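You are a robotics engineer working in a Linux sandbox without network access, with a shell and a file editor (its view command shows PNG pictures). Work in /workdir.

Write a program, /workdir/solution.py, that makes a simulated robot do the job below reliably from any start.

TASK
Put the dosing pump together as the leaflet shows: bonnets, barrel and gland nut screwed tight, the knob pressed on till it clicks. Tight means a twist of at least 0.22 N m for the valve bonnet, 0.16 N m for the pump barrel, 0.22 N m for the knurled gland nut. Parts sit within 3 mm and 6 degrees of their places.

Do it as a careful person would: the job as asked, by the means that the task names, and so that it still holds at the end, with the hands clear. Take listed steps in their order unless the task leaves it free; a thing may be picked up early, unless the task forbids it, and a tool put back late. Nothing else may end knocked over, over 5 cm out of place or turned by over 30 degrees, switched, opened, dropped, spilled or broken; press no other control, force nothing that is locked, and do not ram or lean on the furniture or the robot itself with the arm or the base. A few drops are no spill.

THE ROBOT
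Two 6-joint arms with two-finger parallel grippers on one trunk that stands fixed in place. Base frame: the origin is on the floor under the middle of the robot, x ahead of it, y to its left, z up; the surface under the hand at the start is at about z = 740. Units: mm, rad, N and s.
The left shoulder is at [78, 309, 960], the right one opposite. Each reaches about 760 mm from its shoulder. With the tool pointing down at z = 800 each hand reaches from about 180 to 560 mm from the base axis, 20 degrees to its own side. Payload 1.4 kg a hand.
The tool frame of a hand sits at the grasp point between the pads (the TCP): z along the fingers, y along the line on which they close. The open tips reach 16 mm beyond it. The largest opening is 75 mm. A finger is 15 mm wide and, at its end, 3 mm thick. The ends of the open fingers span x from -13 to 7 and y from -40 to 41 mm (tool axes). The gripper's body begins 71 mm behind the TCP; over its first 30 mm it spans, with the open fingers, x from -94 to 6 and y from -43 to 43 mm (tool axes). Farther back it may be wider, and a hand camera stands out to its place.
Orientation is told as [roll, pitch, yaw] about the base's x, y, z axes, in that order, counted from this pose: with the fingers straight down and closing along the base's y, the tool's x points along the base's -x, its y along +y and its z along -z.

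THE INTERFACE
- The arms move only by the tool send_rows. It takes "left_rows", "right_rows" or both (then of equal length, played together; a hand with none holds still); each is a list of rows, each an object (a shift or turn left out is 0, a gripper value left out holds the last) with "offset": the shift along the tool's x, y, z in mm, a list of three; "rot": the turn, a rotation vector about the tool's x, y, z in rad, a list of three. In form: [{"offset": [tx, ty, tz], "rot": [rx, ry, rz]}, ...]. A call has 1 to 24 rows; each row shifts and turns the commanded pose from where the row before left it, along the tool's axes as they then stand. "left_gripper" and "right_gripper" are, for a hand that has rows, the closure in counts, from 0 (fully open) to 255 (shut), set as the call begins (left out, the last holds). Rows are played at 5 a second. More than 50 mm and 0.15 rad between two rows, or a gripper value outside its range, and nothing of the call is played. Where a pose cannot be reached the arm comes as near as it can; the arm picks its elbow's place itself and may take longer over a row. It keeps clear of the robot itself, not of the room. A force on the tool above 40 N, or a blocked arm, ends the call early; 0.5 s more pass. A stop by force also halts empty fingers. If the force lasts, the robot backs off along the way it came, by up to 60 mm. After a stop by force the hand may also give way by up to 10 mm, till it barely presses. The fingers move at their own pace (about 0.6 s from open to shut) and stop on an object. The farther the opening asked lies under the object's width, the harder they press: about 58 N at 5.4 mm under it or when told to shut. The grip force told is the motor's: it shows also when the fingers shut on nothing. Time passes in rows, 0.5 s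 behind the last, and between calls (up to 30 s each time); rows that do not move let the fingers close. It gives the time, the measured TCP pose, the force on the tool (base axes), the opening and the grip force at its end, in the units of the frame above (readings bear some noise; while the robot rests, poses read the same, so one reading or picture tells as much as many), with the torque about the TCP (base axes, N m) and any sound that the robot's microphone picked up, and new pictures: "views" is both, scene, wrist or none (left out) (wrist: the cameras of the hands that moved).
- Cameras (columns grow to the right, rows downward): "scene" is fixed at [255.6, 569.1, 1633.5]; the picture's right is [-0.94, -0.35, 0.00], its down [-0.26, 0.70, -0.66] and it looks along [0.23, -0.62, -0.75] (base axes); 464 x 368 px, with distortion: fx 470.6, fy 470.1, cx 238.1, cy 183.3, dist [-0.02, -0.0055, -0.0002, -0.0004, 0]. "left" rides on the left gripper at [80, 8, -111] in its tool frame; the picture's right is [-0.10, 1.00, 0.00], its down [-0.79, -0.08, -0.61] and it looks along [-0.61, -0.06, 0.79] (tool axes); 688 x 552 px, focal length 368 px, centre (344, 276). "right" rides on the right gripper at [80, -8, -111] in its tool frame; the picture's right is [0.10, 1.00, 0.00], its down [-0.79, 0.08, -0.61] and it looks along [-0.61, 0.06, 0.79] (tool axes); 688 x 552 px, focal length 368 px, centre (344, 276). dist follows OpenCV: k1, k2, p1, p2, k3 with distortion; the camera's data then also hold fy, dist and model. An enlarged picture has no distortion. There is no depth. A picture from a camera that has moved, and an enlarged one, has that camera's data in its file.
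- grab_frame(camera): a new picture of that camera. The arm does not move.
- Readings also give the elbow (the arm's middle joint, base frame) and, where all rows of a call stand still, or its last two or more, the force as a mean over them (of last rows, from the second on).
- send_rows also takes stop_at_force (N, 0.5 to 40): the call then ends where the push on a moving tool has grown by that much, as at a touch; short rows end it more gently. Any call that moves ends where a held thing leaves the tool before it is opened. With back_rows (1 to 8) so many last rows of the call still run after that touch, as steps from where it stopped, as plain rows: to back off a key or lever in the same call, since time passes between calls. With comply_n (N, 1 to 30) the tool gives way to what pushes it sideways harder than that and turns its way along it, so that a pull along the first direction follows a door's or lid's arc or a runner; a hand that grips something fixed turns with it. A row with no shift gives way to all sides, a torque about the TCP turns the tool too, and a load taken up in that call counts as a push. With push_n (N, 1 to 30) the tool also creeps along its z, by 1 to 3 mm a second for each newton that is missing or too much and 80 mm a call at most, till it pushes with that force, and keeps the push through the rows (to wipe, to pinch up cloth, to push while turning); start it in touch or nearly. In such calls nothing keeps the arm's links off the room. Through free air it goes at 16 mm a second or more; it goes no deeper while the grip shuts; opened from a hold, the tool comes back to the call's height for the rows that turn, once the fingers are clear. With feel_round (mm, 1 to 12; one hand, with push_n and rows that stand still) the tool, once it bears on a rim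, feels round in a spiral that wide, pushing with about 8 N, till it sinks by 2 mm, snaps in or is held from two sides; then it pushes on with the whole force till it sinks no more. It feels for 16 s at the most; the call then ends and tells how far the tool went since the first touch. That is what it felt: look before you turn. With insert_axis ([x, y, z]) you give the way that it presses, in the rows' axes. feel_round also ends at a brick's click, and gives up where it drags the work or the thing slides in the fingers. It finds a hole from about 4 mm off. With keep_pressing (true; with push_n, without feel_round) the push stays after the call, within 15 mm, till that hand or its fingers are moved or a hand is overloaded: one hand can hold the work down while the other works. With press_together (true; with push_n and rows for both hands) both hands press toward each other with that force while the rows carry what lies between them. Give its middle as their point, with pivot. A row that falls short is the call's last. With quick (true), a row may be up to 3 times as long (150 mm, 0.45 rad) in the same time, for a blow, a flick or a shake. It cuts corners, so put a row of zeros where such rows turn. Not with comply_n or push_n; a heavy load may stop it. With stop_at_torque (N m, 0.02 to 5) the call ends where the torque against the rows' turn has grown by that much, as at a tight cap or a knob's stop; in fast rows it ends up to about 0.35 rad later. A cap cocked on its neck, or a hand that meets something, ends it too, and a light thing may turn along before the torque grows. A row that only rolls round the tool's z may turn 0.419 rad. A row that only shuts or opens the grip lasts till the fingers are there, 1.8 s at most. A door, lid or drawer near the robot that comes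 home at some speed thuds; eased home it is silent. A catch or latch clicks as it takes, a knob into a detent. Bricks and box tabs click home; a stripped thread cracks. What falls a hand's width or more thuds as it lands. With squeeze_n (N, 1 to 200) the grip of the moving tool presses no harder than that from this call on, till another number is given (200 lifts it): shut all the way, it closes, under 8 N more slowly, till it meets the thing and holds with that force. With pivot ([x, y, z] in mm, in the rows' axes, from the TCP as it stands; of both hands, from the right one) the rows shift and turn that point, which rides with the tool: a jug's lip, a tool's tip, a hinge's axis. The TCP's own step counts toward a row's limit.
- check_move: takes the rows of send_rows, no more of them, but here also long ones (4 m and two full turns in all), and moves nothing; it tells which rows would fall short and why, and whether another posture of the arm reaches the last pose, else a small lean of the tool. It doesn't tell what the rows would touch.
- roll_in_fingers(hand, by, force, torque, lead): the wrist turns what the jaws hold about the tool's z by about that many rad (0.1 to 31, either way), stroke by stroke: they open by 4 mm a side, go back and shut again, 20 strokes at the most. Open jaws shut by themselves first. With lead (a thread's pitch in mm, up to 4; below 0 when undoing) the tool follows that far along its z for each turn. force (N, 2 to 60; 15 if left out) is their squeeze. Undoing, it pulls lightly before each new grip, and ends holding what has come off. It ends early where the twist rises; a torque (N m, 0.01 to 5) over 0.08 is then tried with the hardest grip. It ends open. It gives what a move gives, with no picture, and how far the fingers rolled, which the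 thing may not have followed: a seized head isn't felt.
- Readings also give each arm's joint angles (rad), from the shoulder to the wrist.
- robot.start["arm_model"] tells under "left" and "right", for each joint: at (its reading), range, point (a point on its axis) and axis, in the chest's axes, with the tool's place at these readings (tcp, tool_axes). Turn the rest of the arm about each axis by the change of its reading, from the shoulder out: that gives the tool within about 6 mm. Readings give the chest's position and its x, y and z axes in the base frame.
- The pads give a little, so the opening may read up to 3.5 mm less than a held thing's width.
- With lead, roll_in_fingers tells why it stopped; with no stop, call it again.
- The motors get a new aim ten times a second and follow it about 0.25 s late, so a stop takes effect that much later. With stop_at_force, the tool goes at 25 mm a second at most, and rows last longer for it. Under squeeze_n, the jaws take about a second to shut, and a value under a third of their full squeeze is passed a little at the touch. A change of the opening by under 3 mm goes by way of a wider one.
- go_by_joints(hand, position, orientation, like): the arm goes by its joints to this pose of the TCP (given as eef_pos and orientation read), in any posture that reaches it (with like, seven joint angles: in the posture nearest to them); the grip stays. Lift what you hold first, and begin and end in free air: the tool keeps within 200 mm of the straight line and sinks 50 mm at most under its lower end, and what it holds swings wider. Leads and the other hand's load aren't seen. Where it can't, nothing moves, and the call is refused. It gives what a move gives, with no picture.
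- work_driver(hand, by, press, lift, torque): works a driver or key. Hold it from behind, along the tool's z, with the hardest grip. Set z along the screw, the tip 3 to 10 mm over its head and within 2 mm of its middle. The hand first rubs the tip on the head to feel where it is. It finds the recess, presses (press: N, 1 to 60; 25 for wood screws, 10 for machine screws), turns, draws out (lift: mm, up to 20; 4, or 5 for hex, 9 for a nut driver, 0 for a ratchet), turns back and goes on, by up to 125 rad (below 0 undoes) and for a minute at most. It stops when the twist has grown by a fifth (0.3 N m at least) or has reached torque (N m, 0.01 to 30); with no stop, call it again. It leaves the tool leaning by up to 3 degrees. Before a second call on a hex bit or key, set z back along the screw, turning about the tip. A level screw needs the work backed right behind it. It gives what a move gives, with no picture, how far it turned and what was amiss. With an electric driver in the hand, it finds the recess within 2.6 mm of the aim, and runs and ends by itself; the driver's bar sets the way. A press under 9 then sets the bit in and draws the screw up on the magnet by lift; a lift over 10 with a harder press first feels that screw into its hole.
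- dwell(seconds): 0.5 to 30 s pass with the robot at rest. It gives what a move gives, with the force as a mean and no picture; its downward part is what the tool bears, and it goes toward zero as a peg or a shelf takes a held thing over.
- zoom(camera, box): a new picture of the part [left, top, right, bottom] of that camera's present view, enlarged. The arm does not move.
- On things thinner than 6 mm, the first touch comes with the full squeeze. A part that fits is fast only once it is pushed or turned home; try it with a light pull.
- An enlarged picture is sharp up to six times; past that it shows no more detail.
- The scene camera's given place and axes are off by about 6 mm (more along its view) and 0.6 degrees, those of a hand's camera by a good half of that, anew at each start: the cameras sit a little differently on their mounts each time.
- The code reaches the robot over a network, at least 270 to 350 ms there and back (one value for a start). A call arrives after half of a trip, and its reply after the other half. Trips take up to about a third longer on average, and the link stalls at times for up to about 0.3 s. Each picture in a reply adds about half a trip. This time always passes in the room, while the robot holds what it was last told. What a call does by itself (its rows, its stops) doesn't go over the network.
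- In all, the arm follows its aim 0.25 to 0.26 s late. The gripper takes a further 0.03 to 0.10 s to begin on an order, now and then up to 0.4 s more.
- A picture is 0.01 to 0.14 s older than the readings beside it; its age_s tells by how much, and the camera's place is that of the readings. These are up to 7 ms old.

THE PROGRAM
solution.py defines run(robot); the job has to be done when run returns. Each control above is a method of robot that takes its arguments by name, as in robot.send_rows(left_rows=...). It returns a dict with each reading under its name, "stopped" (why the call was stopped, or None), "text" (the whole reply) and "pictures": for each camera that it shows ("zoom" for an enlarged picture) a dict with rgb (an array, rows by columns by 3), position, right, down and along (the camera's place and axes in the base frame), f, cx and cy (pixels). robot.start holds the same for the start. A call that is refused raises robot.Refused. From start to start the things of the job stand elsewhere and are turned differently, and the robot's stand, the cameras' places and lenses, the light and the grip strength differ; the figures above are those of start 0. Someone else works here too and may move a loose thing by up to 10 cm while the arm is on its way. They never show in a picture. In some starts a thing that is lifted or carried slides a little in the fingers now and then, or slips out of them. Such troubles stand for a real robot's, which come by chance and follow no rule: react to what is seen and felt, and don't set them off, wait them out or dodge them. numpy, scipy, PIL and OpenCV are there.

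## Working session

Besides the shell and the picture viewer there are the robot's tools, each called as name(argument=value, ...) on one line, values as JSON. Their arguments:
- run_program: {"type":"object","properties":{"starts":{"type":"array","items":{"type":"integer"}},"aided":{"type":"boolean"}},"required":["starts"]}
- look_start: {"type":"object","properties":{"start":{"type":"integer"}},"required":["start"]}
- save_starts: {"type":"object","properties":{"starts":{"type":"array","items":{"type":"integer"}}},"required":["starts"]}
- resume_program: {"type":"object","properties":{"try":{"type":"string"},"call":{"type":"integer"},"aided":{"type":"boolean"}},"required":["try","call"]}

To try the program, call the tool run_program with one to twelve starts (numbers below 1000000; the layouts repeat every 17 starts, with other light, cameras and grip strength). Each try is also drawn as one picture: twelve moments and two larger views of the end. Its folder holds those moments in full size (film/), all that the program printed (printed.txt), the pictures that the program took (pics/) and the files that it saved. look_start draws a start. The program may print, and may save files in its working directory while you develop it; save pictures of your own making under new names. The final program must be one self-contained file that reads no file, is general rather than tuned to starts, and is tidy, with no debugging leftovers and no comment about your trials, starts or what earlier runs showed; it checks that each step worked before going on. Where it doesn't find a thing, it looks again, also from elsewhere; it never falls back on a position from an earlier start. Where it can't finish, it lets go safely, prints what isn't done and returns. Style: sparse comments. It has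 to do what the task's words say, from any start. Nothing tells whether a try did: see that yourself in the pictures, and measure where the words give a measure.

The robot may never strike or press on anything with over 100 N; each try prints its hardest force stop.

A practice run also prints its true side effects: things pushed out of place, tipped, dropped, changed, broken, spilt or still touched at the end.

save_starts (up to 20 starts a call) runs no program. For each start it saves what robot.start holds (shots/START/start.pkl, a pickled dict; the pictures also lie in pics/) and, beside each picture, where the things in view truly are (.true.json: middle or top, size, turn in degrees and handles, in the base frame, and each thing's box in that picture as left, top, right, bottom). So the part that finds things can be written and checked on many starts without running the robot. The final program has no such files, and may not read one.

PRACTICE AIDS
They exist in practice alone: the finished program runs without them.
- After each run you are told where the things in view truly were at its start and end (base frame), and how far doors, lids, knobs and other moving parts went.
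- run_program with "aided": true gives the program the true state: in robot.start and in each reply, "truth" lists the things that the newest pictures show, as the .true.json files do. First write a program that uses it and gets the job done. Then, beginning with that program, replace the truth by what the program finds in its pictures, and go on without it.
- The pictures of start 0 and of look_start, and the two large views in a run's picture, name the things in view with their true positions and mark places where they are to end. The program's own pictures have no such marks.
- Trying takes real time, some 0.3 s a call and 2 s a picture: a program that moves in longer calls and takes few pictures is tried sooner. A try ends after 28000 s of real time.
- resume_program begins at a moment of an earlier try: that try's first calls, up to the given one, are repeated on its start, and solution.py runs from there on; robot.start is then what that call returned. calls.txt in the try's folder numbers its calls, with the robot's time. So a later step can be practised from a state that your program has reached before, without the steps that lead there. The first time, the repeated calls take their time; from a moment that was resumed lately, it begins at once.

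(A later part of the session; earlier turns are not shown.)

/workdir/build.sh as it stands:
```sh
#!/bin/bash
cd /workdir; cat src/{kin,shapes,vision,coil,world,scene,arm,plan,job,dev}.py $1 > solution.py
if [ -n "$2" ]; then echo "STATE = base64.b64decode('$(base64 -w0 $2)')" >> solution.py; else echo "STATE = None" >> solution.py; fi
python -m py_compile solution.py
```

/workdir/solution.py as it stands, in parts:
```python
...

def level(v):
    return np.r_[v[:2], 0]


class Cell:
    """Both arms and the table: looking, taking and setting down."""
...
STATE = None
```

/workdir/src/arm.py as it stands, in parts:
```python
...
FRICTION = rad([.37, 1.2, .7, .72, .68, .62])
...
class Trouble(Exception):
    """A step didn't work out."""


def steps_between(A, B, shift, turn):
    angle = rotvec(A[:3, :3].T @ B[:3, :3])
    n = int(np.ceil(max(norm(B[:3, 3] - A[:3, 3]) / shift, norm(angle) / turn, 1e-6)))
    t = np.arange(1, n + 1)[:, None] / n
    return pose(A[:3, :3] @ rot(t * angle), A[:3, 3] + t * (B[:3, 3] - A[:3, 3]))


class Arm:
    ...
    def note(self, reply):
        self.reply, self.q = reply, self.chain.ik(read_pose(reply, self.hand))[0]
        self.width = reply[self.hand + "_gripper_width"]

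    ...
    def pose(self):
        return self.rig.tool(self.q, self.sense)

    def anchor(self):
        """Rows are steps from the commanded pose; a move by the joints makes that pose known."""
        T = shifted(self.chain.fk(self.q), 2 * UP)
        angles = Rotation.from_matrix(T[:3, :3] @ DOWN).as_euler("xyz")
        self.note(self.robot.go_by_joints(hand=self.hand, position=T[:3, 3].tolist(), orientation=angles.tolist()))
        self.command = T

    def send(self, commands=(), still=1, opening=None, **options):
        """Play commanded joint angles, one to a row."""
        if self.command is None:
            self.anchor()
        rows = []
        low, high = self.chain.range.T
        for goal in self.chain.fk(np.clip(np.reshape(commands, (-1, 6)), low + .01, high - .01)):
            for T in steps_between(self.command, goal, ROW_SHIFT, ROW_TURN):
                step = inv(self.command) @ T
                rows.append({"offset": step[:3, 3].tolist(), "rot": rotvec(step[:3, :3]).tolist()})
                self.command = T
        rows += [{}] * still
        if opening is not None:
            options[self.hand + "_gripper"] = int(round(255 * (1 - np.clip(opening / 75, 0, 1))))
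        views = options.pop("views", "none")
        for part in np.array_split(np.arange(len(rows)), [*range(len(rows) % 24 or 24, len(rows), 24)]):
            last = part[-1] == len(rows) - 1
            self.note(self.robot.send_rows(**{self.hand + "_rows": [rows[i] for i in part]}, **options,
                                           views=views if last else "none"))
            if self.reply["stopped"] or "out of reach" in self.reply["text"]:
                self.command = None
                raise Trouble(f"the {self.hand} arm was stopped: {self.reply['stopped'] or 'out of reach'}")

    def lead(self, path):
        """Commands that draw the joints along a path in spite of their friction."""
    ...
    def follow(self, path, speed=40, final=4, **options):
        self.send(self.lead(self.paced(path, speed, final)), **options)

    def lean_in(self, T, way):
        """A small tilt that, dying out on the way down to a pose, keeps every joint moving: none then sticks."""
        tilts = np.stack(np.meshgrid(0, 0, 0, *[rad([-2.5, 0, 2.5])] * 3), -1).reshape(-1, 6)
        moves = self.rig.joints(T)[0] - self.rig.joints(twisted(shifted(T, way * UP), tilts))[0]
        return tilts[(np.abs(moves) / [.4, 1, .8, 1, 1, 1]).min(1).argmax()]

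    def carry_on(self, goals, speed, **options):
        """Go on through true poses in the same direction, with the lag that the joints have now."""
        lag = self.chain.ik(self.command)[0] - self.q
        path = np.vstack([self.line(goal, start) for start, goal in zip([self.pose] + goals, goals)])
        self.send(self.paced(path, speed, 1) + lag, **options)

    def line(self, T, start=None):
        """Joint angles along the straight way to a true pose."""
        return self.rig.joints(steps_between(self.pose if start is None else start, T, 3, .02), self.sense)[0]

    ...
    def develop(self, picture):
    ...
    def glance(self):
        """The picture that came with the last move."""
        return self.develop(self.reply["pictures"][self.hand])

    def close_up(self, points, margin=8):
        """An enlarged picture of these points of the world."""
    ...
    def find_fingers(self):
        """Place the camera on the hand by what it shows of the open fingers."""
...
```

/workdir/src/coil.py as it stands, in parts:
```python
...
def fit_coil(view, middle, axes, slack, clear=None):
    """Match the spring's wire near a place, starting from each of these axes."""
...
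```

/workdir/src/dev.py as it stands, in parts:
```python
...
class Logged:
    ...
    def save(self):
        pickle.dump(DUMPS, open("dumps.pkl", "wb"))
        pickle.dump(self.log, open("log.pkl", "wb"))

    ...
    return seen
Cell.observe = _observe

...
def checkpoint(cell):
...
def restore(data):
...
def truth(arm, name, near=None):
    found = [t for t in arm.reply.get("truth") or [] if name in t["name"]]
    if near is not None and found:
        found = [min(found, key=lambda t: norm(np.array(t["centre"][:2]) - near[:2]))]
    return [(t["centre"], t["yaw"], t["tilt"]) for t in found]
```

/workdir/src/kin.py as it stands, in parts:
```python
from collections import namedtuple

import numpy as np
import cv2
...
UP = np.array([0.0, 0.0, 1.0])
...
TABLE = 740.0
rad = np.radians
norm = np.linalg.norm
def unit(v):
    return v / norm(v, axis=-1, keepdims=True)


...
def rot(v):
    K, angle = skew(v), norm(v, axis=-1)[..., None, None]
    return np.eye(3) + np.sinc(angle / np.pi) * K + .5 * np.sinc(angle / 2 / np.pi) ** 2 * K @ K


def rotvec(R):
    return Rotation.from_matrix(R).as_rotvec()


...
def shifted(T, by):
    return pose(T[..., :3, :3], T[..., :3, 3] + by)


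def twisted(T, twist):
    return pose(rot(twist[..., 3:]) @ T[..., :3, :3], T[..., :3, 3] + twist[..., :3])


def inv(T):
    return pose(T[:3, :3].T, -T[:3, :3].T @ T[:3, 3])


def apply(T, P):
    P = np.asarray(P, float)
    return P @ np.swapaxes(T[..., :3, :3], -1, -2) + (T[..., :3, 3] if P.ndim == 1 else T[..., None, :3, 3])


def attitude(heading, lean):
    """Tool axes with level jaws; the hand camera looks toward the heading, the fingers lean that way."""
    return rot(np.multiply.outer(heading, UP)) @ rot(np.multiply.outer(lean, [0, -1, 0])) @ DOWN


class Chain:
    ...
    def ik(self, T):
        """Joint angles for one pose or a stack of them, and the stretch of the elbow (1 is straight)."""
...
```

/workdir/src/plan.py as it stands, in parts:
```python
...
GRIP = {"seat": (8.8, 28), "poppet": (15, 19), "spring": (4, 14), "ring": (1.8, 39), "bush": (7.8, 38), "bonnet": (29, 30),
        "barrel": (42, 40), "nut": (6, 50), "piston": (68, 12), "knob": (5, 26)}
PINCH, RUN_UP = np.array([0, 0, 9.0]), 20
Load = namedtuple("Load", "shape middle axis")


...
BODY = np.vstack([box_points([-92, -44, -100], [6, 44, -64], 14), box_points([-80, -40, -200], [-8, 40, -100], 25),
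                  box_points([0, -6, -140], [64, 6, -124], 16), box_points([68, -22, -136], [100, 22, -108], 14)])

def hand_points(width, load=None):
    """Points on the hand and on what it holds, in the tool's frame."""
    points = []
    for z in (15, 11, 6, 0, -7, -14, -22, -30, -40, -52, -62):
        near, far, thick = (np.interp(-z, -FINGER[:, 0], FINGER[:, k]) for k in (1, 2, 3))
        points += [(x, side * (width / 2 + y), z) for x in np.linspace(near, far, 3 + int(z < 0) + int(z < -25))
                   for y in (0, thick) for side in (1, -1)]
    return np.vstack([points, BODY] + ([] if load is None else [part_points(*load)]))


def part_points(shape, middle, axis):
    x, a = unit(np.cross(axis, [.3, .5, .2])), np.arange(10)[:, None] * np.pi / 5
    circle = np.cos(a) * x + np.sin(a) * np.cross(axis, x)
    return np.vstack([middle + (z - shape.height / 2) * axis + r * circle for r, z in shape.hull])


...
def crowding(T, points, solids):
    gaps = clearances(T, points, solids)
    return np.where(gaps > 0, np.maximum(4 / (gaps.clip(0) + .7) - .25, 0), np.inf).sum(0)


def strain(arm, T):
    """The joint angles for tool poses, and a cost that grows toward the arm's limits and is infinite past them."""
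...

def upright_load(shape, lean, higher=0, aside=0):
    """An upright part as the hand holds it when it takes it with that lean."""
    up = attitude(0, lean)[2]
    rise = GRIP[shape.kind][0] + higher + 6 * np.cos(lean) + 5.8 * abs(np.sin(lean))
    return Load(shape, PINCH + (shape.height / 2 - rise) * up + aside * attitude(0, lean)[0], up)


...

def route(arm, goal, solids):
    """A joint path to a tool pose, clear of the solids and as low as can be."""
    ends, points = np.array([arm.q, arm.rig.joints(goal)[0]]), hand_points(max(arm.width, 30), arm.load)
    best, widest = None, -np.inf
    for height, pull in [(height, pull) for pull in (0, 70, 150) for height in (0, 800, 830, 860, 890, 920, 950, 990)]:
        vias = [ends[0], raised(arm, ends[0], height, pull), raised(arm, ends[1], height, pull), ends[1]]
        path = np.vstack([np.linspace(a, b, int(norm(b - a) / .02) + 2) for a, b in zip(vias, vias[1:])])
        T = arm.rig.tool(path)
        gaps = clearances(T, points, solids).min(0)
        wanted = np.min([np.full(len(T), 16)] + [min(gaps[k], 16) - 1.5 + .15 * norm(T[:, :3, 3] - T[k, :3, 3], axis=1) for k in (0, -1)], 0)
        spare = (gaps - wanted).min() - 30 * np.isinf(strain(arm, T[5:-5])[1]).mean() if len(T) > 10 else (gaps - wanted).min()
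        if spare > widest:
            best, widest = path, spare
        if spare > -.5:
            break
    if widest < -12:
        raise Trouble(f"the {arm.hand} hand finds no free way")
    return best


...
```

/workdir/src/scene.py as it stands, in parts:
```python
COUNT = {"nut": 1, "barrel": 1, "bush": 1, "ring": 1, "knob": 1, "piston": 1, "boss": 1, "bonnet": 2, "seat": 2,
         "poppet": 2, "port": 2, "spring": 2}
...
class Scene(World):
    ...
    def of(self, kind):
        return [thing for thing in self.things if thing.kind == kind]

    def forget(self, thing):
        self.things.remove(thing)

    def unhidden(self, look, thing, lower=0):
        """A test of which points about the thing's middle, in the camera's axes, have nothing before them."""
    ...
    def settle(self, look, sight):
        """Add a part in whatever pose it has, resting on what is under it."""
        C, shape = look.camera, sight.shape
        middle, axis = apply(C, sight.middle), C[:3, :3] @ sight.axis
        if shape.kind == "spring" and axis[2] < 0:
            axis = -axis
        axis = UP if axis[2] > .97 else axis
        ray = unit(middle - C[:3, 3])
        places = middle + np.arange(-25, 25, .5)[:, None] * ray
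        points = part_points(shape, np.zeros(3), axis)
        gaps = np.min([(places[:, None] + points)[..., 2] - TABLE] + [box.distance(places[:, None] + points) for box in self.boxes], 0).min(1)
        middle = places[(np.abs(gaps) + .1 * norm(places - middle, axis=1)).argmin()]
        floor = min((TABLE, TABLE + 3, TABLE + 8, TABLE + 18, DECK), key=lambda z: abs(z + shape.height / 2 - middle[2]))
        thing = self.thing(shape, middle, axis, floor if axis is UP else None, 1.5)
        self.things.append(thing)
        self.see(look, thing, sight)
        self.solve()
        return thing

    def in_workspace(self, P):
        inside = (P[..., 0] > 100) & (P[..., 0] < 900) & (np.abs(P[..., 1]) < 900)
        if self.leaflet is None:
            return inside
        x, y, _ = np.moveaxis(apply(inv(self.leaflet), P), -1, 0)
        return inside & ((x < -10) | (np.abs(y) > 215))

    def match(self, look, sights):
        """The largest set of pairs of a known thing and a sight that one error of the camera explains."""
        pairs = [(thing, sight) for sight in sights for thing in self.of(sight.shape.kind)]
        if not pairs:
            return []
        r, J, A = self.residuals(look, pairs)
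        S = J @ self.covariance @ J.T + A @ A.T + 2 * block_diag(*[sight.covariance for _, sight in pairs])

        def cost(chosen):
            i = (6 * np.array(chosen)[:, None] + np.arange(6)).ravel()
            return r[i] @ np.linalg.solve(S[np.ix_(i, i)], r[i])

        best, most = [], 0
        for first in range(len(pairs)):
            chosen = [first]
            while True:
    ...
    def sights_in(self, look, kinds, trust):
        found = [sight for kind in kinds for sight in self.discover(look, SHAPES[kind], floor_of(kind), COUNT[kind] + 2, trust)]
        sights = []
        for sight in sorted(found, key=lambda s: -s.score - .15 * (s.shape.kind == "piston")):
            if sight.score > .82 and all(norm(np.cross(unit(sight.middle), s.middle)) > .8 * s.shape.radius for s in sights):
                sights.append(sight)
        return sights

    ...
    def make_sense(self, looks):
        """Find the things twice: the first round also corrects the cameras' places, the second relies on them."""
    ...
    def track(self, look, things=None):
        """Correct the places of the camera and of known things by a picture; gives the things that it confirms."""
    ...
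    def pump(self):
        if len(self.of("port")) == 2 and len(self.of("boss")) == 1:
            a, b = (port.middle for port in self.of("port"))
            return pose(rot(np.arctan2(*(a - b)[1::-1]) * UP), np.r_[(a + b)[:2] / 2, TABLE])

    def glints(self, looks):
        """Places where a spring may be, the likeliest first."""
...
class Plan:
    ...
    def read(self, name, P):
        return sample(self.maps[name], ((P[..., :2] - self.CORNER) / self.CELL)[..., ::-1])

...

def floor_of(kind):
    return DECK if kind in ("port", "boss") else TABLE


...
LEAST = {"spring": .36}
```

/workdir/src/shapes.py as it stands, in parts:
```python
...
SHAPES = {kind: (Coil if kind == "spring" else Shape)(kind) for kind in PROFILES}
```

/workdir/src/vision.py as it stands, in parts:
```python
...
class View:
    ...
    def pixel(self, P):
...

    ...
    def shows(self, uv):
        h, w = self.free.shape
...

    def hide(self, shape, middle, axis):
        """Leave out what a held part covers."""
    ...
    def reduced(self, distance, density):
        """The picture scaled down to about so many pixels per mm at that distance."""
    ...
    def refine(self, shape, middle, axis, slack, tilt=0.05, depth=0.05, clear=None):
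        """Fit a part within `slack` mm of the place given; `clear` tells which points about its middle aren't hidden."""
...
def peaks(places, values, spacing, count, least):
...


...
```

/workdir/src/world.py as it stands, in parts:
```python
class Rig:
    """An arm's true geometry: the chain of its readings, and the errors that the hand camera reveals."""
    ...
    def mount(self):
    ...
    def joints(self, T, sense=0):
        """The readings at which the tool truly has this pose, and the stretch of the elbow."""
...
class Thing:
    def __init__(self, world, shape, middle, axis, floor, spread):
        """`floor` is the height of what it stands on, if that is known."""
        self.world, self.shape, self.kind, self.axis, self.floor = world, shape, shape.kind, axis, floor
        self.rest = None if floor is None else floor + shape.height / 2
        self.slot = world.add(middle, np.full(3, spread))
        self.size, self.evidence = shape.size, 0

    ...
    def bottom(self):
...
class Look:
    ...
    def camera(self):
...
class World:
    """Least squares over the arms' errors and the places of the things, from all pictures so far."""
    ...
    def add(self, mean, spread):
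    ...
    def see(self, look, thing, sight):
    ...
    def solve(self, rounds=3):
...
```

```bash
cd /workdir; export OMP_NUM_THREADS=1
python - <<'E'
s=open('src/plan.py').read()
a=s.index('def upright_load'); b=s.index('def route')
s=s[:a]+'''def held(shape, slant, tips, aside=0):
    """A part between the fingers, upright when they lean by `slant`, with their tips so far above its bottom."""
    forward, _, up = attitude(0, slant)
    lean = min(abs(slant), 1.2)
    rise = tips + 6 * np.cos(lean) + 5.8 * np.sin(lean)
    return Load(shape, PINCH + (shape.height / 2 - rise) * up + aside * forward, up)


def carrying(load, middle, heading, tilt=0):
    """Tool poses that hold a load with its middle there and its top tilted so far toward the heading."""
    forward = unit(np.cross([0, 1, 0], load.axis))
    R = rot(np.multiply.outer(heading, UP)) @ rot([0, tilt, 0]) @ np.array([forward, np.cross(load.axis, forward), load.axis])
    return pose(R, middle - R @ load.middle)


def bearing(v):
    return np.arctan2(v[1], v[0])


def effort(arm, T, rise, widths, solids):
    """The cost of coming down to each tool pose from `rise` above it."""
    cost = np.max([strain(arm, shifted(T, height * UP))[1] for height in (0, rise, rise + RUN_UP)], 0)
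    ok = np.isfinite(cost)
    if ok.any():
        points = np.vstack([hand_points(width) for width in widths])
        cost[ok] += np.max([crowding(shifted(T[ok], height * UP), points, solids) for height in (0, 10, rise)], 0)
    return cost


def best_heading(arm, load, middle, rise, widths, solids, tilt=0, turns=TURNS):
    """The cheapest heading to come down on a place, and its cost."""
    headings = bearing(middle[:2] - arm.chain.base) + turns
    cost = effort(arm, carrying(load, middle, headings, tilt), rise, widths, solids) + .1 * np.abs(np.sin(turns))
    return cost.min(), headings[cost.argmin()]


def widest_stroke(arm, load, middle, rise, width, solids):
    """The headings between which the hand can swing furthest round a part."""
    headings = bearing(middle[:2] - arm.chain.base) + TURNS
    T = carrying(load, middle, headings)
    ok = strain(arm, T)[1] < 1.6
    if ok.any():
        ok[ok] = crowding(T[ok], hand_points(width), solids) < 1.6
    runs = np.flatnonzero(np.diff(np.r_[0, ok, 0])).reshape(-1, 2)
    low, high = max(runs, key=np.ptp, default=(0, 1))
    entry = effort(arm, T[low:high], rise, [width], solids) + .1 * np.arange(high - low)[::-1]
    return (headings[high - 1], headings[low], headings[low + entry.argmin()]) if np.isfinite(entry.min()) else (0, 0, 0)


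'''+s[b:]
s=s.replace('''PINCH, RUN_UP = np.array([0, 0, 9.0]), 20
''','''PINCH, RUN_UP = np.array([0, 0, 9.0]), 20
TURNS, LEANS = rad(np.arange(-115, 116, 5.)), rad(np.arange(-35, 66, 5.))
''')
s=s.replace("def hand_points(width, load=None):\n    \"\"\"Points on the hand and on what it holds, in the tool's frame.\"\"\"","@lru_cache\ndef hand_points(width):\n    \"\"\"Points on the hand, in the tool's frame.\"\"\"")
s=s.replace("return np.vstack([points, BODY] + ([] if load is None else [part_points(*load)]))","return np.vstack([points, BODY])")
s=s.replace("""    ends, points = np.array([arm.q, arm.rig.joints(goal)[0]]), hand_points(max(arm.width, 30), arm.load)
""","""    ends, points = np.array([arm.q, arm.rig.joints(goal)[0]]), np.vstack([hand_points(round(arm.width)), hand_points(opening)])
    if arm.load is not None:
        points = np.vstack([points, part_points(*arm.load)])
""").replace("def route(arm, goal, solids):","def route(arm, goal, solids, opening):")
open('src/plan.py','w').write(s)
s=open('src/kin.py').read()
s=s.replace("from collections import namedtuple\n","from collections import namedtuple\nfrom functools import lru_cache\n")
open('src/kin.py','w').write(s)

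s=open('src/arm.py').read()
s=s.replace('''    """A step didn't work out."""
''','''    """A step didn't work out."""


class Stopped(Trouble):
    """The robot ended a move early."""
''')
s=s.replace('''        self.note(self.robot.go_by_joints(hand=self.hand, position=T[:3, 3].tolist(), orientation=angles.tolist()))
''','''        self.note(self.robot.go_by_joints(hand=self.hand, position=T[:3, 3].tolist(), orientation=angles.tolist(),
                                          like=self.reply[self.hand + "_joint angles"]))
''')
s=s.replace('''        if self.command is None:
            self.anchor()
        rows = []
''','''        if self.command is None and len(commands):
            self.anchor()
        rows = []
''')
s=s.replace('''raise Trouble(f"the {self.hand} arm was stopped''','''raise Stopped(f"the {self.hand} arm was stopped''')
s=s.replace('''        lag = self.chain.ik(self.command)[0] - self.q
''','''        lag = self.chain.ik(self.command)[0] - self.q if self.command is not None else self.sense * FRICTION
''')
open('src/arm.py','w').write(s)

s=open('src/world.py').read()
s=s.replace("self.size, self.evidence = shape.size, 0","self.size, self.evidence, self.loose = shape.size, 0, shape.kind not in (\"port\", \"boss\")")
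open('src/world.py','w').write(s)

s=open('src/scene.py').read()
s=s.replace('''    def forget(self, thing):''','''    def loose(self, kind):
        return [thing for thing in self.of(kind) if thing.loose]

    def forget(self, thing):''')
s=s.replace('''                    self.see(look, thing, sight)
        self.solve()
        return [thing for thing, _ in look.sights]
''','''                    self.see(look, thing, sight)
                    if thing.axis is not UP:
                        thing.axis = look.camera[:3, :3] @ sight.axis
        self.solve()
        return [thing for thing, _ in look.sights]

    def in_plain_view(self, look, thing):
        P = apply(inv(look.camera), part_points(thing.shape, thing.middle, thing.axis))
        middle = apply(inv(look.camera), thing.middle)
        return 60 < middle[2] < 400 and np.mean(look.view.shows(look.view.pixel(P)) & self.unhidden(look, thing)(P - middle)) > .9

    def spot(self, look, kind):
        """Add a part of this kind that the picture shows standing where nothing is known to be."""
        for sight in self.sights_in(look, [kind], .03):
            middle = apply(look.camera, sight.middle)
            if all(norm(level(middle - t.middle)) > .8 * (t.shape.radius + sight.shape.radius) for t in self.things):
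                return self.settle(look, sight)

    def notice_moves(self, look, seen):
        """Follow loose parts that someone has put elsewhere."""
        for thing in list(self.things):
            if thing.loose and thing not in seen and thing.kind != "spring" and self.in_plain_view(look, thing):
                if self.spot(look, thing.kind):
                    log("MOVED", thing.kind, thing.middle, self.things[-1].middle)
                    self.forget(thing)
''')
s=s.replace('''def floor_of(kind):''','''def level(v):
    return np.r_[v[:2], 0]


def floor_of(kind):''')
open('src/scene.py','w').write(s)
E
cat > src/job.py <<'E'


# Survey poses: distance and bearing from the shoulder, height, lean, turn of the heading.
SURVEY = [(320, 45, 960, 0, -10), (455, 40, 1000, 24, 0), (455, 8, 1000, 24, 0), (455, -24, 1000, 24, 0),
          (320, -42, 960, 0, 10), (300, -5, 960, 0, 0)]
FLAT = np.array([[np.cos(a), np.sin(a), 0] for a in np.arange(12) * np.pi / 12])


class Cell:
    """Both arms over the table: moving about and looking."""

    def __init__(self, robot):
        self.scene = Scene()
        self.arms = [Arm(robot, self.scene, hand) for hand in ("right", "left")]
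        self.parked = set()

    def solids(self, *but):
        return [solid for solid in self.scene.things + self.scene.boxes if solid not in but]

    def go(self, arm, T, **options):
        for other in self.arms:
            if other is not arm:
                self.park(other)
        self.parked.discard(arm)
        arm.follow(route(arm, T, self.solids(), options.get("opening", round(arm.width))), **options)

    def park(self, arm):
        if arm not in self.parked:
            arm.follow(route(arm, pose(attitude(arm.side * 1.1, .1), [200, 570 * arm.side, 990]), self.solids(), 40))
            self.parked.add(arm)

    def survey_poses(self):
        for arm in self.arms:
            for distance, angle, height, lean, turn in SURVEY:
                a = rad(angle) * arm.side
                place = np.r_[arm.chain.base + distance * np.array([np.cos(a), np.sin(a)]), height]
                yield arm, pose(attitude(a + rad(turn) * arm.side, rad(lean)), place)

    def look_from(self, arm, T):
        self.go(arm, T, still=4, opening=75, views="wrist")
        picture = arm.reply["pictures"][arm.hand]
        if arm.rig.finger_mount is arm.rig.told_mount:
            arm.find_fingers()
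        return arm.develop(picture)

    def survey(self):
        looks = [self.look_from(arm, T) for arm, T in self.survey_poses()]
        self.scene.make_sense(looks)
        for place in self.scene.glints(looks):
            if len(self.scene.of("spring")) < 2:
                self.seek_spring(place)

    def viewpoint(self, place, pitch, turn=0):
        """An arm and its pose for a look at a place from about that far off the vertical."""
        best = np.inf, None, None
        for arm in self.arms:
            heading = bearing(place[:2] - arm.chain.base) + turn
            for more, distance in [(more, distance) for more in rad([0, 10, 20, 30, 40]) for distance in (270, 330)]:
                R = attitude(heading, pitch + more - rad(16))
                T = pose(R, place - distance * attitude(heading, pitch + more)[:, 2] - R @ arm.rig.mount[:3, 3])
                cost = strain(arm, T)[1] + 3 * crowding(T, hand_points(75), self.solids()) + 3 * more
                cost += distance / 300 + .5 * (arm in self.parked)
                if cost < best[0]:
                    best = cost, arm, T
        if best[1] is None:
            raise Trouble("a place can't be looked at")
        return best[1:]

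    def coil_at(self, place, axes, turn):
        arm, T = self.viewpoint(place, rad(12), turn)
        self.observe(arm, self.look_from(arm, T))
        look = arm.close_up(place[None], 30)
        C, hint = look.camera, self.scene.thing(SHAPES["spring"], place)
        middle, clear = apply(inv(C), place), self.scene.unhidden(look, hint, -8)
        sight = fit_coil(look.view, middle, axes @ C[:3, :3], 14, lambda P: clear(P - middle))
        sight = fit_coil(look.view, sight.middle, sight.axis, 2, lambda P: clear(P - middle))
        log("spring?", place, sight.score, apply(C, sight.middle), C[:3, :3] @ sight.axis)
        new = all(norm(apply(C, sight.middle) - thing.middle) > 10 for thing in self.scene.things)
        return self.scene.settle(look, sight) if sight.score > LEAST["spring"] and new else None, C

    def seek_spring(self, place, turn=0):
        """A coil looks the same when mirrored along the line of sight: one that seems to lie gets a second look."""
        if any(norm(level(spring.middle - place)) < 12 for spring in self.scene.of("spring")):
            return None
        spring, C = self.coil_at(place, np.vstack([UP, FLAT]), turn)
        if spring is not None and spring.axis is not UP:
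            ray = unit(spring.middle - C[:3, 3])
            self.scene.forget(spring)
            second = self.coil_at(spring.middle.copy(), np.array([spring.axis, spring.axis - 2 * ray * (ray @ spring.axis)]),
                                  turn + np.copysign(1, spring.middle[1]))[0]
            if second is not None:
                return second
            self.scene.things.append(spring)
        return spring

    def search(self, kind, near):
        """Look for a loose part, first round a place and then all over the table."""
        log("SEARCH", kind, near)
        for k, (arm, T) in enumerate([(None, None)] * 3 * (near is not None) + list(self.survey_poses())):
            if arm is None:
                try:
                    arm, T = self.viewpoint(near, rad(10), (0, .8, -.8)[k])
                except Trouble:
                    continue
            look = self.look_from(arm, T)
            self.observe(arm, look)
            if kind != "spring":
                if self.scene.spot(look, kind):
                    return
            elif any(self.seek_spring(place, .4 * (k % 3 - 1)) for place in self.scene.glints([look])[:3]):
                return
        raise Trouble(f"a {kind} can't be found")

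    def observe(self, arm, look, strained=False):
        """Update the scene and the pose of the load from a picture; gives the things seen."""
        if strained:
            look.spread = Rig.STRAINED
        if arm.load is not None:
            self.check_load(arm, look)
        seen = self.scene.track(look)
        if not strained:
            self.scene.notice_moves(look, seen)
        return seen

    def check_load(self, arm, look):
        shape, middle, axis = arm.load
        M, view = arm.rig.mount, look.view
        guess = apply(inv(M), middle), axis @ M[:3, :3]
        if shape.kind == "spring":
            sight = fit_coil(view, *guess, 4)
        else:
            sight = view.reduced(140, 2).refine(shape, *guess, 2.5, depth=.02)
            sight = view.reduced(140, 5).refine(shape, sight.middle, sight.axis, .4, depth=.02)
        R = block_diag(M[:3, :3], M[:3, :3])
        miss = np.r_[apply(M, sight.middle) - middle, M[:3, :3] @ sight.axis - axis]
        log("   load", shape.kind, sight.score, miss[:3], np.degrees(miss[3:]))
        if sight.score > LEAST.get(shape.kind, .5):
            prior = np.diag(np.r_[.8, .3, .8, .03, .01, .03] ** 2)
            change = prior @ np.linalg.solve(prior + R @ sight.covariance @ R.T, miss)
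            arm.load = Load(shape, middle + change[:3], unit(axis + change[3:]))
        view.hide(shape, apply(inv(M), arm.load.middle), arm.load.axis @ M[:3, :3])

    def hover(self, arm, T, **options):
        """Come slowly down to a pose and take a picture; the way further down is then rehearsed."""
        tilt = arm.lean_in(shifted(T, -RUN_UP * UP), RUN_UP)
        self.go(arm, twisted(shifted(T, RUN_UP * UP), 2 * tilt), still=0, **options)
        arm.follow(arm.line(twisted(T, tilt)), 2, 1, still=3, views="wrist")
        return self.observe(arm, arm.glance())


Hold = namedtuple("Hold", "cost arm load heading tilt")
SPOTS = np.array([[x, y, TABLE] for x in range(220, 460, 15) for y in range(-420, 421, 15)])


def headroom(shape, tilt=0):
    return (shape.height - GRIP[shape.kind][0] if abs(tilt) < .1 else shape.radius) + 22


def cheapest(options):
    return min(options, key=lambda option: option[0], default=(np.inf,))


class Handling(Cell):
    """Taking parts and setting them down."""

    def holds(self, thing, solids):
        """All ways in which an arm can take a part."""
        shape, (tips, width) = thing.shape, GRIP[thing.kind]
        axes = [thing.axis] + [-thing.axis] * (thing.kind == "spring" and thing.axis is not UP)
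        ways = [(bearing(axis * side), side * np.arccos(axis[2])) for axis in axes for side in (1, -1)]
        for arm in self.arms:
            outward = bearing(thing.middle[:2] - arm.chain.base)
            for heading, tilt in [(None, 0)] if thing.axis is UP else ways:
                turns = TURNS if heading is None else np.array([(heading - outward + np.pi) % (2 * np.pi) - np.pi])
                for lean in LEANS[LEANS > -.2] if heading is None else LEANS:
                    load = held(shape, lean + tilt, tips, np.sin(tilt) * max(0, 10.5 - shape.radius))
                    cost, best = best_heading(arm, load, thing.middle, headroom(shape, tilt), [width + 14], solids, tilt, turns)
                    if np.isfinite(cost):
                        yield Hold(cost + .3 * (arm in self.parked) + .5 * abs(lean - rad(15)), arm, load, best, tilt)

    def best_hold(self, holds, middle, rise, solids, tilt=0, turns=TURNS):
        """The hold that also suits setting the part down at a place, with the cost of both."""
        best = np.inf, None
        for hold in sorted(holds, key=lambda hold: hold.cost):
            if hold.cost < best[0]:
                width = GRIP[hold.load.shape.kind][1] + 9
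                best = cheapest([best, (hold.cost + best_heading(hold.arm, hold.load, middle, rise, [width], solids, tilt, turns)[0], hold)])
        return best

    def free_spots(self, shape, solids):
        """Places on the table with room round them, those in front of the pump first."""
        room = np.min([solid.distance(SPOTS + 5 * UP) for solid in solids], 0) - shape.radius
        value = np.minimum(room, 55) - .1 * norm(SPOTS - [310, self.scene.pump[1, 3] / 2, TABLE], axis=1)
        return SPOTS[peaks(SPOTS, np.where(room > 22, value, -np.inf), 70, 6, -np.inf)]

    def take(self, thing, hold):
        _, arm, load, heading, tilt = hold
        width = GRIP[thing.kind][1]
        log("take", thing.kind, thing.middle, hold.cost, arm.hand, np.degrees([np.arccos(-load.axis[2]), heading, tilt]))
        above = shifted(carrying(load, thing.middle, heading, tilt), headroom(thing.shape, tilt) * UP)
        if thing not in self.hover(arm, above, opening=width + 14, squeeze_n=200):
            raise Lost(thing, "isn't where it was")
        if tilt:
            heading = bearing(thing.axis * np.sign(thing.axis[:2] @ [np.cos(heading), np.sin(heading)]))
        T = carrying(load, thing.middle, heading, tilt)
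        arm.carry_on([T], 3, still=3)
        log("  down", arm.pose[:3, 3] - T[:3, 3])
        arm.send(still=5, opening=0)
        T = arm.pose
        log("  shut", arm.width, arm.reply[arm.hand + "_finger_force"])
        if abs(arm.width - width + 1) > 4:
            arm.send(still=4, opening=width + 14)
            raise Lost(thing, "didn't come between the fingers")
        axis = thing.axis @ T[:3, :3]
        arm.load = Load(thing.shape, apply(inv(T), thing.middle) * [1, 0, 1], unit(axis * [1, 0, 1]) * np.sign(axis @ load.axis))
        self.scene.forget(thing)
        arm.follow(arm.line(shifted(T, 25 * UP)), 8, 4)

    def lower(self, arm, goal, rise, solids, tilt=0, turns=TURNS):
        """Bring the load's middle down to the place that `goal` gives; returns by how much it is seen to be off."""
        cost, heading = best_heading(arm, arm.load, goal(), rise, [round(arm.width) + 9], solids, tilt, turns)
        if np.isinf(cost):
            raise Trouble(f"the {arm.load.shape.kind}'s place can't be reached")
        self.hover(arm, carrying(arm.load, goal() + rise * UP, heading, tilt))
        log("  hover", apply(arm.pose, arm.load.middle) - goal(), np.degrees(heading))
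        T = carrying(arm.load, goal() - 1.5 * UP, heading, tilt)
        way = steps_between(arm.pose, shifted(T, max(0, rise - RUN_UP) * UP), 2, 1)
        way[:, :2, 3] += (T[:2, 3] - way[:, :2, 3]) * np.minimum(np.arange(1, len(way) + 1) / min(4, len(way)), 1)[:, None]
        arm.carry_on(list(way) + [T], 1.7, still=3, views="wrist")
        log("  reading", apply(arm.pose, arm.load.middle) - goal())
        return self.load_place(arm) - goal()

    def load_place(self, arm):
        look = arm.glance()
        self.observe(arm, look, True)
        return apply(look.camera @ inv(arm.rig.mount), arm.load.middle)

    def let_go(self, arm, middle, tilt=0, floor=None):
        """Open the fingers, rise and look at the part."""
        shape, axis = arm.load.shape, arm.pose[:3, :3] @ arm.load.axis if tilt else UP
        thing = self.scene.thing(shape, middle, axis, floor, 1.5)
        self.scene.things.append(thing)
        arm.load = None
        arm.send(still=3, opening=GRIP[shape.kind][1] + 9)
        arm.follow(arm.line(shifted(arm.pose, headroom(shape, tilt) * UP)), 8, 4, still=4, views="wrist")
        seen = thing in self.observe(arm, arm.glance())
        log("  left", shape.kind, seen, thing.middle - middle, thing.bottom, truth(arm, shape.kind, middle))
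        return thing, seen

    def set_down(self, arm, spot, tilt=0, turns=TURNS):
        shape = arm.load.shape
        middle = spot + UP * (shape.radius if tilt else shape.height / 2)
        left = self.lower(arm, lambda: middle, 14, self.solids(), tilt, turns)
        return self.let_go(arm, middle + level(left), tilt, None if tilt else TABLE)[0]


class Lost(Trouble):
    def __init__(self, thing, why):
        super().__init__(f"the {thing.kind} {why}")
        self.thing = thing


# Height of each part's bottom in the finished pump, and the part whose axis it is centred on.
PLACES = {"seat": (787.5, "port"), "poppet": (791, "seat"), "spring": (814, "poppet"), "bonnet": (783.3, "seat"),
          "ring": (795, "boss"), "barrel": (783.3, "ring"), "piston": (801, "barrel"), "bush": (856.3, "piston"),
          "nut": (849.3, "bush"), "knob": (900, "piston")}
# Screwed parts: where the fingertips end, the width there, the twist asked for.
THREADS = {"bonnet": (7, 42, .22), "barrel": (42, 40, .16), "nut": (6, 50, .22)}
TRAVEL, PITCH = 8, 4


class Assembly(Handling):
    def stack(self, site):
        return [thing for thing in self.scene.things if not thing.loose and norm(level(thing.middle - site.middle)) < 8]

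    def goal(self, kind, site):
        """Where a part's middle comes to rest before it is screwed or pressed."""
        height, under = PLACES[kind]
        base = ([thing for thing in self.stack(site) if thing.kind == under] or [site])[0]
        return np.r_[base.middle[:2], height + TRAVEL * (kind in THREADS) + SHAPES[kind].height / 2]

    def rise(self, kind, site):
        top = max(thing.middle[2] + thing.shape.height / 2 for thing in self.stack(site))
        return top + 12 + SHAPES[kind].height / 2 - self.goal(kind, site)[2]

    def direct(self, holds, kind, site, *but):
        return self.best_hold(holds, self.goal(kind, site), self.rise(kind, site), self.solids(*but, *self.stack(site)))

    def relay(self, thing, holds, site):
        """The cheapest way by a free spot on the table: its cost, the first hold and how the part is set down."""
        shape, solids, options = thing.shape, self.solids(thing), []
        for spot in self.free_spots(shape, solids):
            cost, hold = self.best_hold(holds, spot + shape.height / 2 * UP, 14, solids)
            if cost < cheapest(options)[0]:
                there = Thing(World(), shape, spot + shape.height / 2 * UP, UP, TABLE, 1)
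                options.append((cost + self.direct(self.holds(there, solids), thing.kind, site, thing)[0], hold, spot))
        return cheapest(options)

    def fetch(self, kind, site):
        """Take a part in a way that suits its place, moving it to a better spot first if need be."""
        for _ in range(4):
            if not self.scene.loose(kind):
                self.search(kind, None)
            others = [port for port in self.scene.of(site.kind) if port is not site and all(t.kind != kind for t in self.stack(port))]
            thing = min(self.scene.loose(kind), key=lambda t: norm(t.middle - site.middle) - sum(norm(t.middle - p.middle) for p in others))
            holds = list(self.holds(thing, self.solids(thing)))
            cost, hold = self.direct(holds, kind, site, thing)
            detour = self.relay(thing, holds, site) if cost > 4 else (np.inf,)
            log("fetch", kind, cost, detour[0], len(holds))
            if np.isfinite(cost) and cost < detour[0] + 3:
                self.take(thing, hold)
                return hold.arm
            if np.isinf(detour[0]):
                break
            self.take(thing, detour[1])
            self.set_down(detour[1].arm, *detour[2:])
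        raise Trouble(f"the {kind} can't be reached")

    def insert(self, arm, site):
        kind = arm.load.shape.kind
        for _ in range(3):
            left = self.lower(arm, lambda: self.goal(kind, site), self.rise(kind, site), self.solids(*self.stack(site)))
            log("  seen", left, arm.reply[arm.hand + "_ft_force"], truth(arm, kind, site.middle))
            if left[2] < 3:
                thing, seen = self.let_go(arm, self.goal(kind, site))
                thing.loose = False
                return thing
            arm.follow(arm.line(shifted(arm.pose, (self.rise(kind, site) - left[2]) * UP)), 6, 4)
        raise Trouble(f"the {kind} doesn't go in")

    def screw(self, thing, site):
        tips, width, twist = THREADS[thing.kind]
        shape, solids, options = thing.shape, self.solids(*self.stack(site)), []
        rise = self.rise(thing.kind, site) - tips + 10
        for arm in self.arms:
            for lean in LEANS[LEANS >= 0]:
                load = held(shape, lean, tips)
                first, last, entry = widest_stroke(arm, load, thing.middle - 4 * UP, rise, width + 12, solids)
                options.append((last - first + .5 * lean + .3 * (arm in self.parked), arm, load, first, last, entry))
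        _, arm, load, first, last, heading = cheapest(options)
        log("screw", thing.kind, arm.hand, np.degrees([np.arccos(-load.axis[2]), first, last, heading]))
        if first - last < .3:
            raise Trouble(f"there is no room to turn the {thing.kind}")
        self.hover(arm, carrying(load, thing.middle + rise * UP, heading), opening=width + 12, squeeze_n=30)
        middle, turned, tight = thing.middle.copy(), 0, False
        arm.carry_on([carrying(load, middle, heading)], 4)
        self.scene.forget(thing)
        while not tight and turned < 4 * np.pi + 2.5:
            arm.follow(arm.rig.joints(carrying(load, middle, np.linspace(heading, first, 60)))[0], 35, 4, still=2)
            arm.send(still=6, opening=0)
            log("  shut", arm.width, arm.reply[arm.hand + "_finger_force"], apply(arm.pose, load.middle) - middle)
            angle, tight = self.stroke(arm, middle, first - last, twist)
            heading, turned, middle = first - angle, turned + angle, middle - angle * PITCH / 2 / np.pi * UP
            arm.send(still=3, opening=width + 12)
        log("  turned", np.degrees(turned), tight)
        thing = self.scene.thing(shape, np.r_[middle[:2], PLACES[thing.kind][0] + shape.height / 2], UP, None, 2)
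        thing.loose = False
        self.scene.things.append(thing)
        entry = np.clip(options and cheapest(options)[5], last, first)
        arm.follow(arm.rig.joints(carrying(load, middle, np.linspace(heading, entry, 60)))[0], 35, 4, still=0)
        arm.follow(arm.line(carrying(load, middle + rise * UP, entry)), 8, 4, still=4, views="wrist")
        seen = thing in self.observe(arm, arm.glance())
        log("  screwed", seen, thing.bottom, truth(arm, thing.kind, middle))
        return thing

    def stroke(self, arm, middle, angle, twist):
        """Swing the shut hand clockwise round a part; gives how far it came and whether the twist rose."""
        start = arm.pose
        for angles in np.array_split(np.linspace(0, angle, int(angle / rad(4)) + 2)[1:], int(angle / rad(85)) + 1):
            R = rot(np.multiply.outer(-angles, UP))
            T = pose(R @ start[:3, :3], middle + R @ (start[:3, 3] - middle) - np.multiply.outer(1.5 + angles * PITCH / 2 / np.pi, UP))
            try:
                arm.send(arm.lead(arm.rig.joints(T)[0]), still=0, stop_at_torque=twist + .08)
            except Stopped:
                log(arm.reply["text"].split("\n")[0], arm.reply["stopped"])
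            torque = arm.reply[arm.hand + "_wrist_torque"][2]
            came = angles[-1] - rotvec(arm.pose[:3, :3] @ T[-1, :3, :3].T)[2]
            log("   turn", np.degrees([angles[-1], came]), arm.pose[:3, 3] - T[-1, :3, 3], arm.reply[arm.hand + "_ft_force"], arm.reply[arm.hand + "_wrist_torque"])
            if arm.reply["stopped"] or torque > twist + .12:
                return came, True
        return came, False
E
cat > ex11.py <<'E'
def run(robot):
    robot = Logged(robot)
    try:
        old = restore(STATE); c = Assembly.__new__(Assembly); c.__dict__ = old.__dict__; sc = c.scene
        for t in sc.things: t.loose = t.kind not in ("port", "boss") and t.floor is not None
        boss = sc.of("boss")[0]
        for kind in ["ring", "bonnet", "barrel", "piston", "bush", "nut", "knob"]:
            for site in sc.of("port") if COUNT[kind] == 2 else [boss]:
                thing = c.insert(c.fetch(kind, site), site)
                if kind in THREADS:
                    c.screw(thing, site)
                checkpoint(c)
    except Exception:
        print(traceback.format_exc()[-700:])
    finally:
        robot.save()
E
sed -i 's/^Cell.observe = _observe/Cell.observe = _observe/' src/dev.py
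./build.sh ex11.py runs/014_start5/state_82.pkl
cat > t8.py <<'E'
import os; os.environ['MODS']='kin shapes vision coil world scene arm plan job dev'
from lib import *
import lib
def log(*a): print(*a)
lib.log=log
class R: start={'pictures':{}}
lib.Logged(R)
lib.__dict__['__name__']='lib'
old=lib.restore(open('runs/014_start5/state_82.pkl','rb').read()); c=Assembly.__new__(Assembly); c.__dict__=old.__dict__; sc=c.scene
for t in sc.things: t.loose = t.kind not in ("port", "boss") and t.floor is not None
boss=sc.of('boss')[0]
for kind in ["ring", "bonnet", "barrel", "piston", "bush", "nut", "knob"]:
    site=sc.of('port')[1] if kind=='bonnet' else boss
    th=sc.loose(kind)[0]; t=time.time()
    H=list(c.holds(th,c.solids(th))); d=c.direct(H,kind,site,th) if kind not in('bush','nut','knob','piston') else (0,); t1=time.time(); r=c.relay(th,H,site)
    print(kind,len(H),d[0],r[0],r[2:],t1-t,time.time()-t1)
E
python t8.py
```

```text
Traceback (most recent call last):
  File "/workdir/t8.py", line 7, in <module>
    lib.Logged(R)
    ~~~~~~~~~~^^^
  File "src/dev.py", line 13, in __init__
    self.robot, self.start, self.Refused, self.log = robot, robot.start, robot.Refused, []
                                                                         ^^^^^^^^^^^^^
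AttributeError: type object 'R' has no attribute 'Refused'
```

```bash
cd /workdir; export OMP_NUM_THREADS=1; sed -i "s/class R: start={'pictures':{}}/class R: start={'pictures':{}}; Refused=Exception/" t8.py; python t8.py
```

```text
ring 6 3.0636526391227705 5.941190085599342 (array([280., -30., 740.]),) 1.07523775100708 18.112327337265015
bonnet 15 0.15564310356991157 0.1133812773958416 (array([265., -30., 740.]),) 1.9904723167419434 15.822731971740723
barrel 11 0.5181661564992912 0.48640231704370923 (array([310.,  45., 740.]),) 1.0030059814453125 14.49124264717102
piston 7 0 0.6664306681655588 (array([310.,  45., 740.]),) 0.4971599578857422 12.684355974197388
bush 26 0 0.738562773366182 (array([280., -30., 740.]),) 2.210369110107422 19.475376844406128
nut 17 0 1.3829655896182844 (array([265., -30., 740.]),) 1.9946537017822266 24.791493892669678
knob 26 0 1.4214853988546947 (array([370.,   0., 740.]),) 3.1600868701934814 34.43764281272888
```

```bash
cd /workdir; export OMP_NUM_THREADS=1; python - <<'E'
s=open('src/job.py').read()
s=s.replace('''thing.kind, site, thing)[0], hold, spot))
''','''thing.kind, site, thing)[0], hold, spot))
                if options[-1][0] < cheapest(holds).cost + 1.5:
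                    break
''')
open('src/job.py','w').write(s)
E
./build.sh ex11.py runs/014_start5/state_82.pkl
```

```text
(no output)
```

resume_program(try="014_start5", call=82, aided=true)

```text
start 5: the program ran to its end; ended at 968 s after 132 calls; force stops 0; side effects: none; picture: runs/017_start5/film.png
truly, at the start (base frame, mm): valve seat middle [388.0, 175.0, 748.0], turned -176.0 degrees; poppet middle [642.0, 262.0, 755.0], turned 171.0 degrees; valve spring middle [501.0, 495.0, 748.0], turned 136.0 degrees; valve seat middle [353.0, 256.0, 748.0], turned -85.0 degrees; poppet middle [409.0, 104.0, 755.0], turned 44.0 degrees; valve spring middle [619.0, 216.0, 748.0], turned -110.0 degrees; seal ring middle [609.0, 94.0, 744.0], turned -166.0 degrees; piston middle [658.0, -99.0, 792.0], turned -110.0 degrees; guide bush middle [341.0, -132.0, 748.0], turned -4.0 degrees; valve bonnet middle [395.0, 389.0, 775.0], turned -81.0 degrees; valve bonnet middle [400.0, 496.0, 775.0], turned -45.0 degrees; pump barrel middle [607.0, -296.0, 780.0], turned -71.0 degrees; knurled gland nut middle [506.0, -109.0, 752.0], turned -96.0 degrees; rod knob middle [360.0, -61.0, 751.0], turned -131.0 degrees
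truly, at the end (base frame, mm): piston middle [658.0, -99.0, 792.0], turned -110.0 degrees; valve bonnet middle [485.0, 22.0, 825.0], turned 91.0 degrees; valve bonnet middle [485.0, 178.0, 818.0], turned -99.0 degrees; pump barrel middle [485.0, 100.0, 823.0], turned -20.0 degrees; knurled gland nut middle [506.0, -109.0, 752.0], turned -96.0 degrees; leaflet middle [814.0, 154.0, 873.0], turned -88.0 degrees
Traceback (most recent call last):
  File "solution.py", line 1811, in run
    thing = c.insert(c.fetch(kind, site), site)
                     ~~~~~~~^^^^^^^^^^^^
  File "solution.py", line 1647, in fetch
    self.take(thing, hold)
    ~~~~~~~~~^^^^^^^^^^^^^
  File "solution.py", line 1536, in take
    raise Lost(thing, "isn't where it was")
<run_path>.Lost: the piston isn't where it was
```

```bash
cd /workdir; R=$(ls -d runs/* | tail -1); echo $R; grep -v track $R/log.txt | cut -c1-200 | sed 's/  */ /g' | grep -v " turn \| shut\| down\| hover\| reading"
```

```text
runs/017_start5
82 fetch ring 3.06 inf 6
82 take ring [609.99 84.8 743.56] 3.06 left [ 45. -66.36 0. ]
89 load ring 0.72 [-2.3 0.01 1.74] [-0.18 -0.79 0.19]
90 load ring 0.67 [-0.95 -0.13 1.38] [-0.07 -0.51 0.08]
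90 seen [-0.52 0.55 -0. ] [-1.8, 1.5, 4.8] [([486.0, 100.0, 798.0], -130.0, 0)]
92 left ring True [ 0.34 0.53 -1.24] [487.05 92.68 793.76] [([486.0, 100.0, 798.0], -134.0, 0)]
92 CHECKPOINT
92 fetch bonnet 0.00 inf 15
92 take bonnet [406.01 490.29 775.17] 0.00 left [15. 28.82 0. ]
100 load bonnet 0.69 [-2.03 -0.41 2.03] [-0.27 0.18 0.07]
102 load bonnet 0.71 [-0.78 0.06 1.52] [-0.83 -0.08 0.22]
102 seen [ 2.7 -1.12 -1.53] [0.4, 1.3, 3.1] [([485.0, 178.0, 826.0], -91.0, 0)]
104 left bonnet True [ 1.9 -0.81 -1.23] [489.05 169.79 790.07] [([485.0, 178.0, 826.0], -91.0, 0)]
104 screw bonnet left [ 0. 98.13 -131.87 98.13]
131 t: 607.6 stopped in row 14 (left hand): the torque grew by the amount asked; the commanded pose is now the measured one
132 turned 730.63 True
135 screwed True [487.89 171.74 780.94] [([485.0, 178.0, 818.0], -99.0, 0)]
135 CHECKPOINT
135 fetch bonnet 0.17 inf 15
135 take bonnet [400.02 383.6 774.76] 0.13 left [ 25. -11.17 0. ]
143 load bonnet 0.66 [-2.11 -0.04 2.03] [-0.47 -0.35 0.22]
145 load bonnet 0.67 [-0.81 0.04 1.58] [-1.07 -0.54 0.53]
145 seen [ 2.02 -1.88 -0.4 ] [-0.6, -0.2, 2.2] [([485.0, 22.0, 826.0], -103.0, 0)]
147 left bonnet True [ 1.38 -1.58 -1.06] [487.21 12.83 790.24] [([485.0, 22.0, 826.0], -103.0, 0)]
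147 screw bonnet left [ 20. 41.1 -108.9 -13.9]
159 t: 734.0 stopped in row 6 (left hand): the torque grew by the amount asked; the commanded pose is now the measured one
160 turned 165.38 True
163 screwed True [488.94 13.06 786.2 ] [([485.0, 22.0, 825.0], 91.0, 0)]
163 CHECKPOINT
163 fetch barrel 0.52 inf 11
163 take barrel [ 603.15 -305.52 779.85] 0.52 right [40. -0.57 0. ]
172 load barrel 0.61 [-0.3 -0.1 0.14] [ 0. 0.44 -0. ]
174 load barrel 0.59 [ 0.13 0.14 -0.07] [ 0.27 -0.5 -0.22]
174 seen [-0.68 -1.49 -0.65] [-2.7, -0.9, 6.6] [([485.0, 100.0, 831.0], -30.0, 0)]
176 left barrel True [-0.4 -1.18 -0.47] [486.39 91.63 790.83] [([485.0, 100.0, 831.0], -30.0, 0)]
176 screw barrel left [ 10. 88.97 -141.03 3.97]
206 t: 939.0 stopped in row 7 (left hand): the torque grew by the amount asked; the commanded pose is now the measured one
207 turned 708.88 True
210 screwed True [486.72 92.41 783.31] [([485.0, 100.0, 823.0], -20.0, 0)]
210 CHECKPOINT
210 fetch piston 0.61 inf 7
210 take piston [ 657.19 -109.41 791.37] 0.61 right [50. 17.71 0. ]
```

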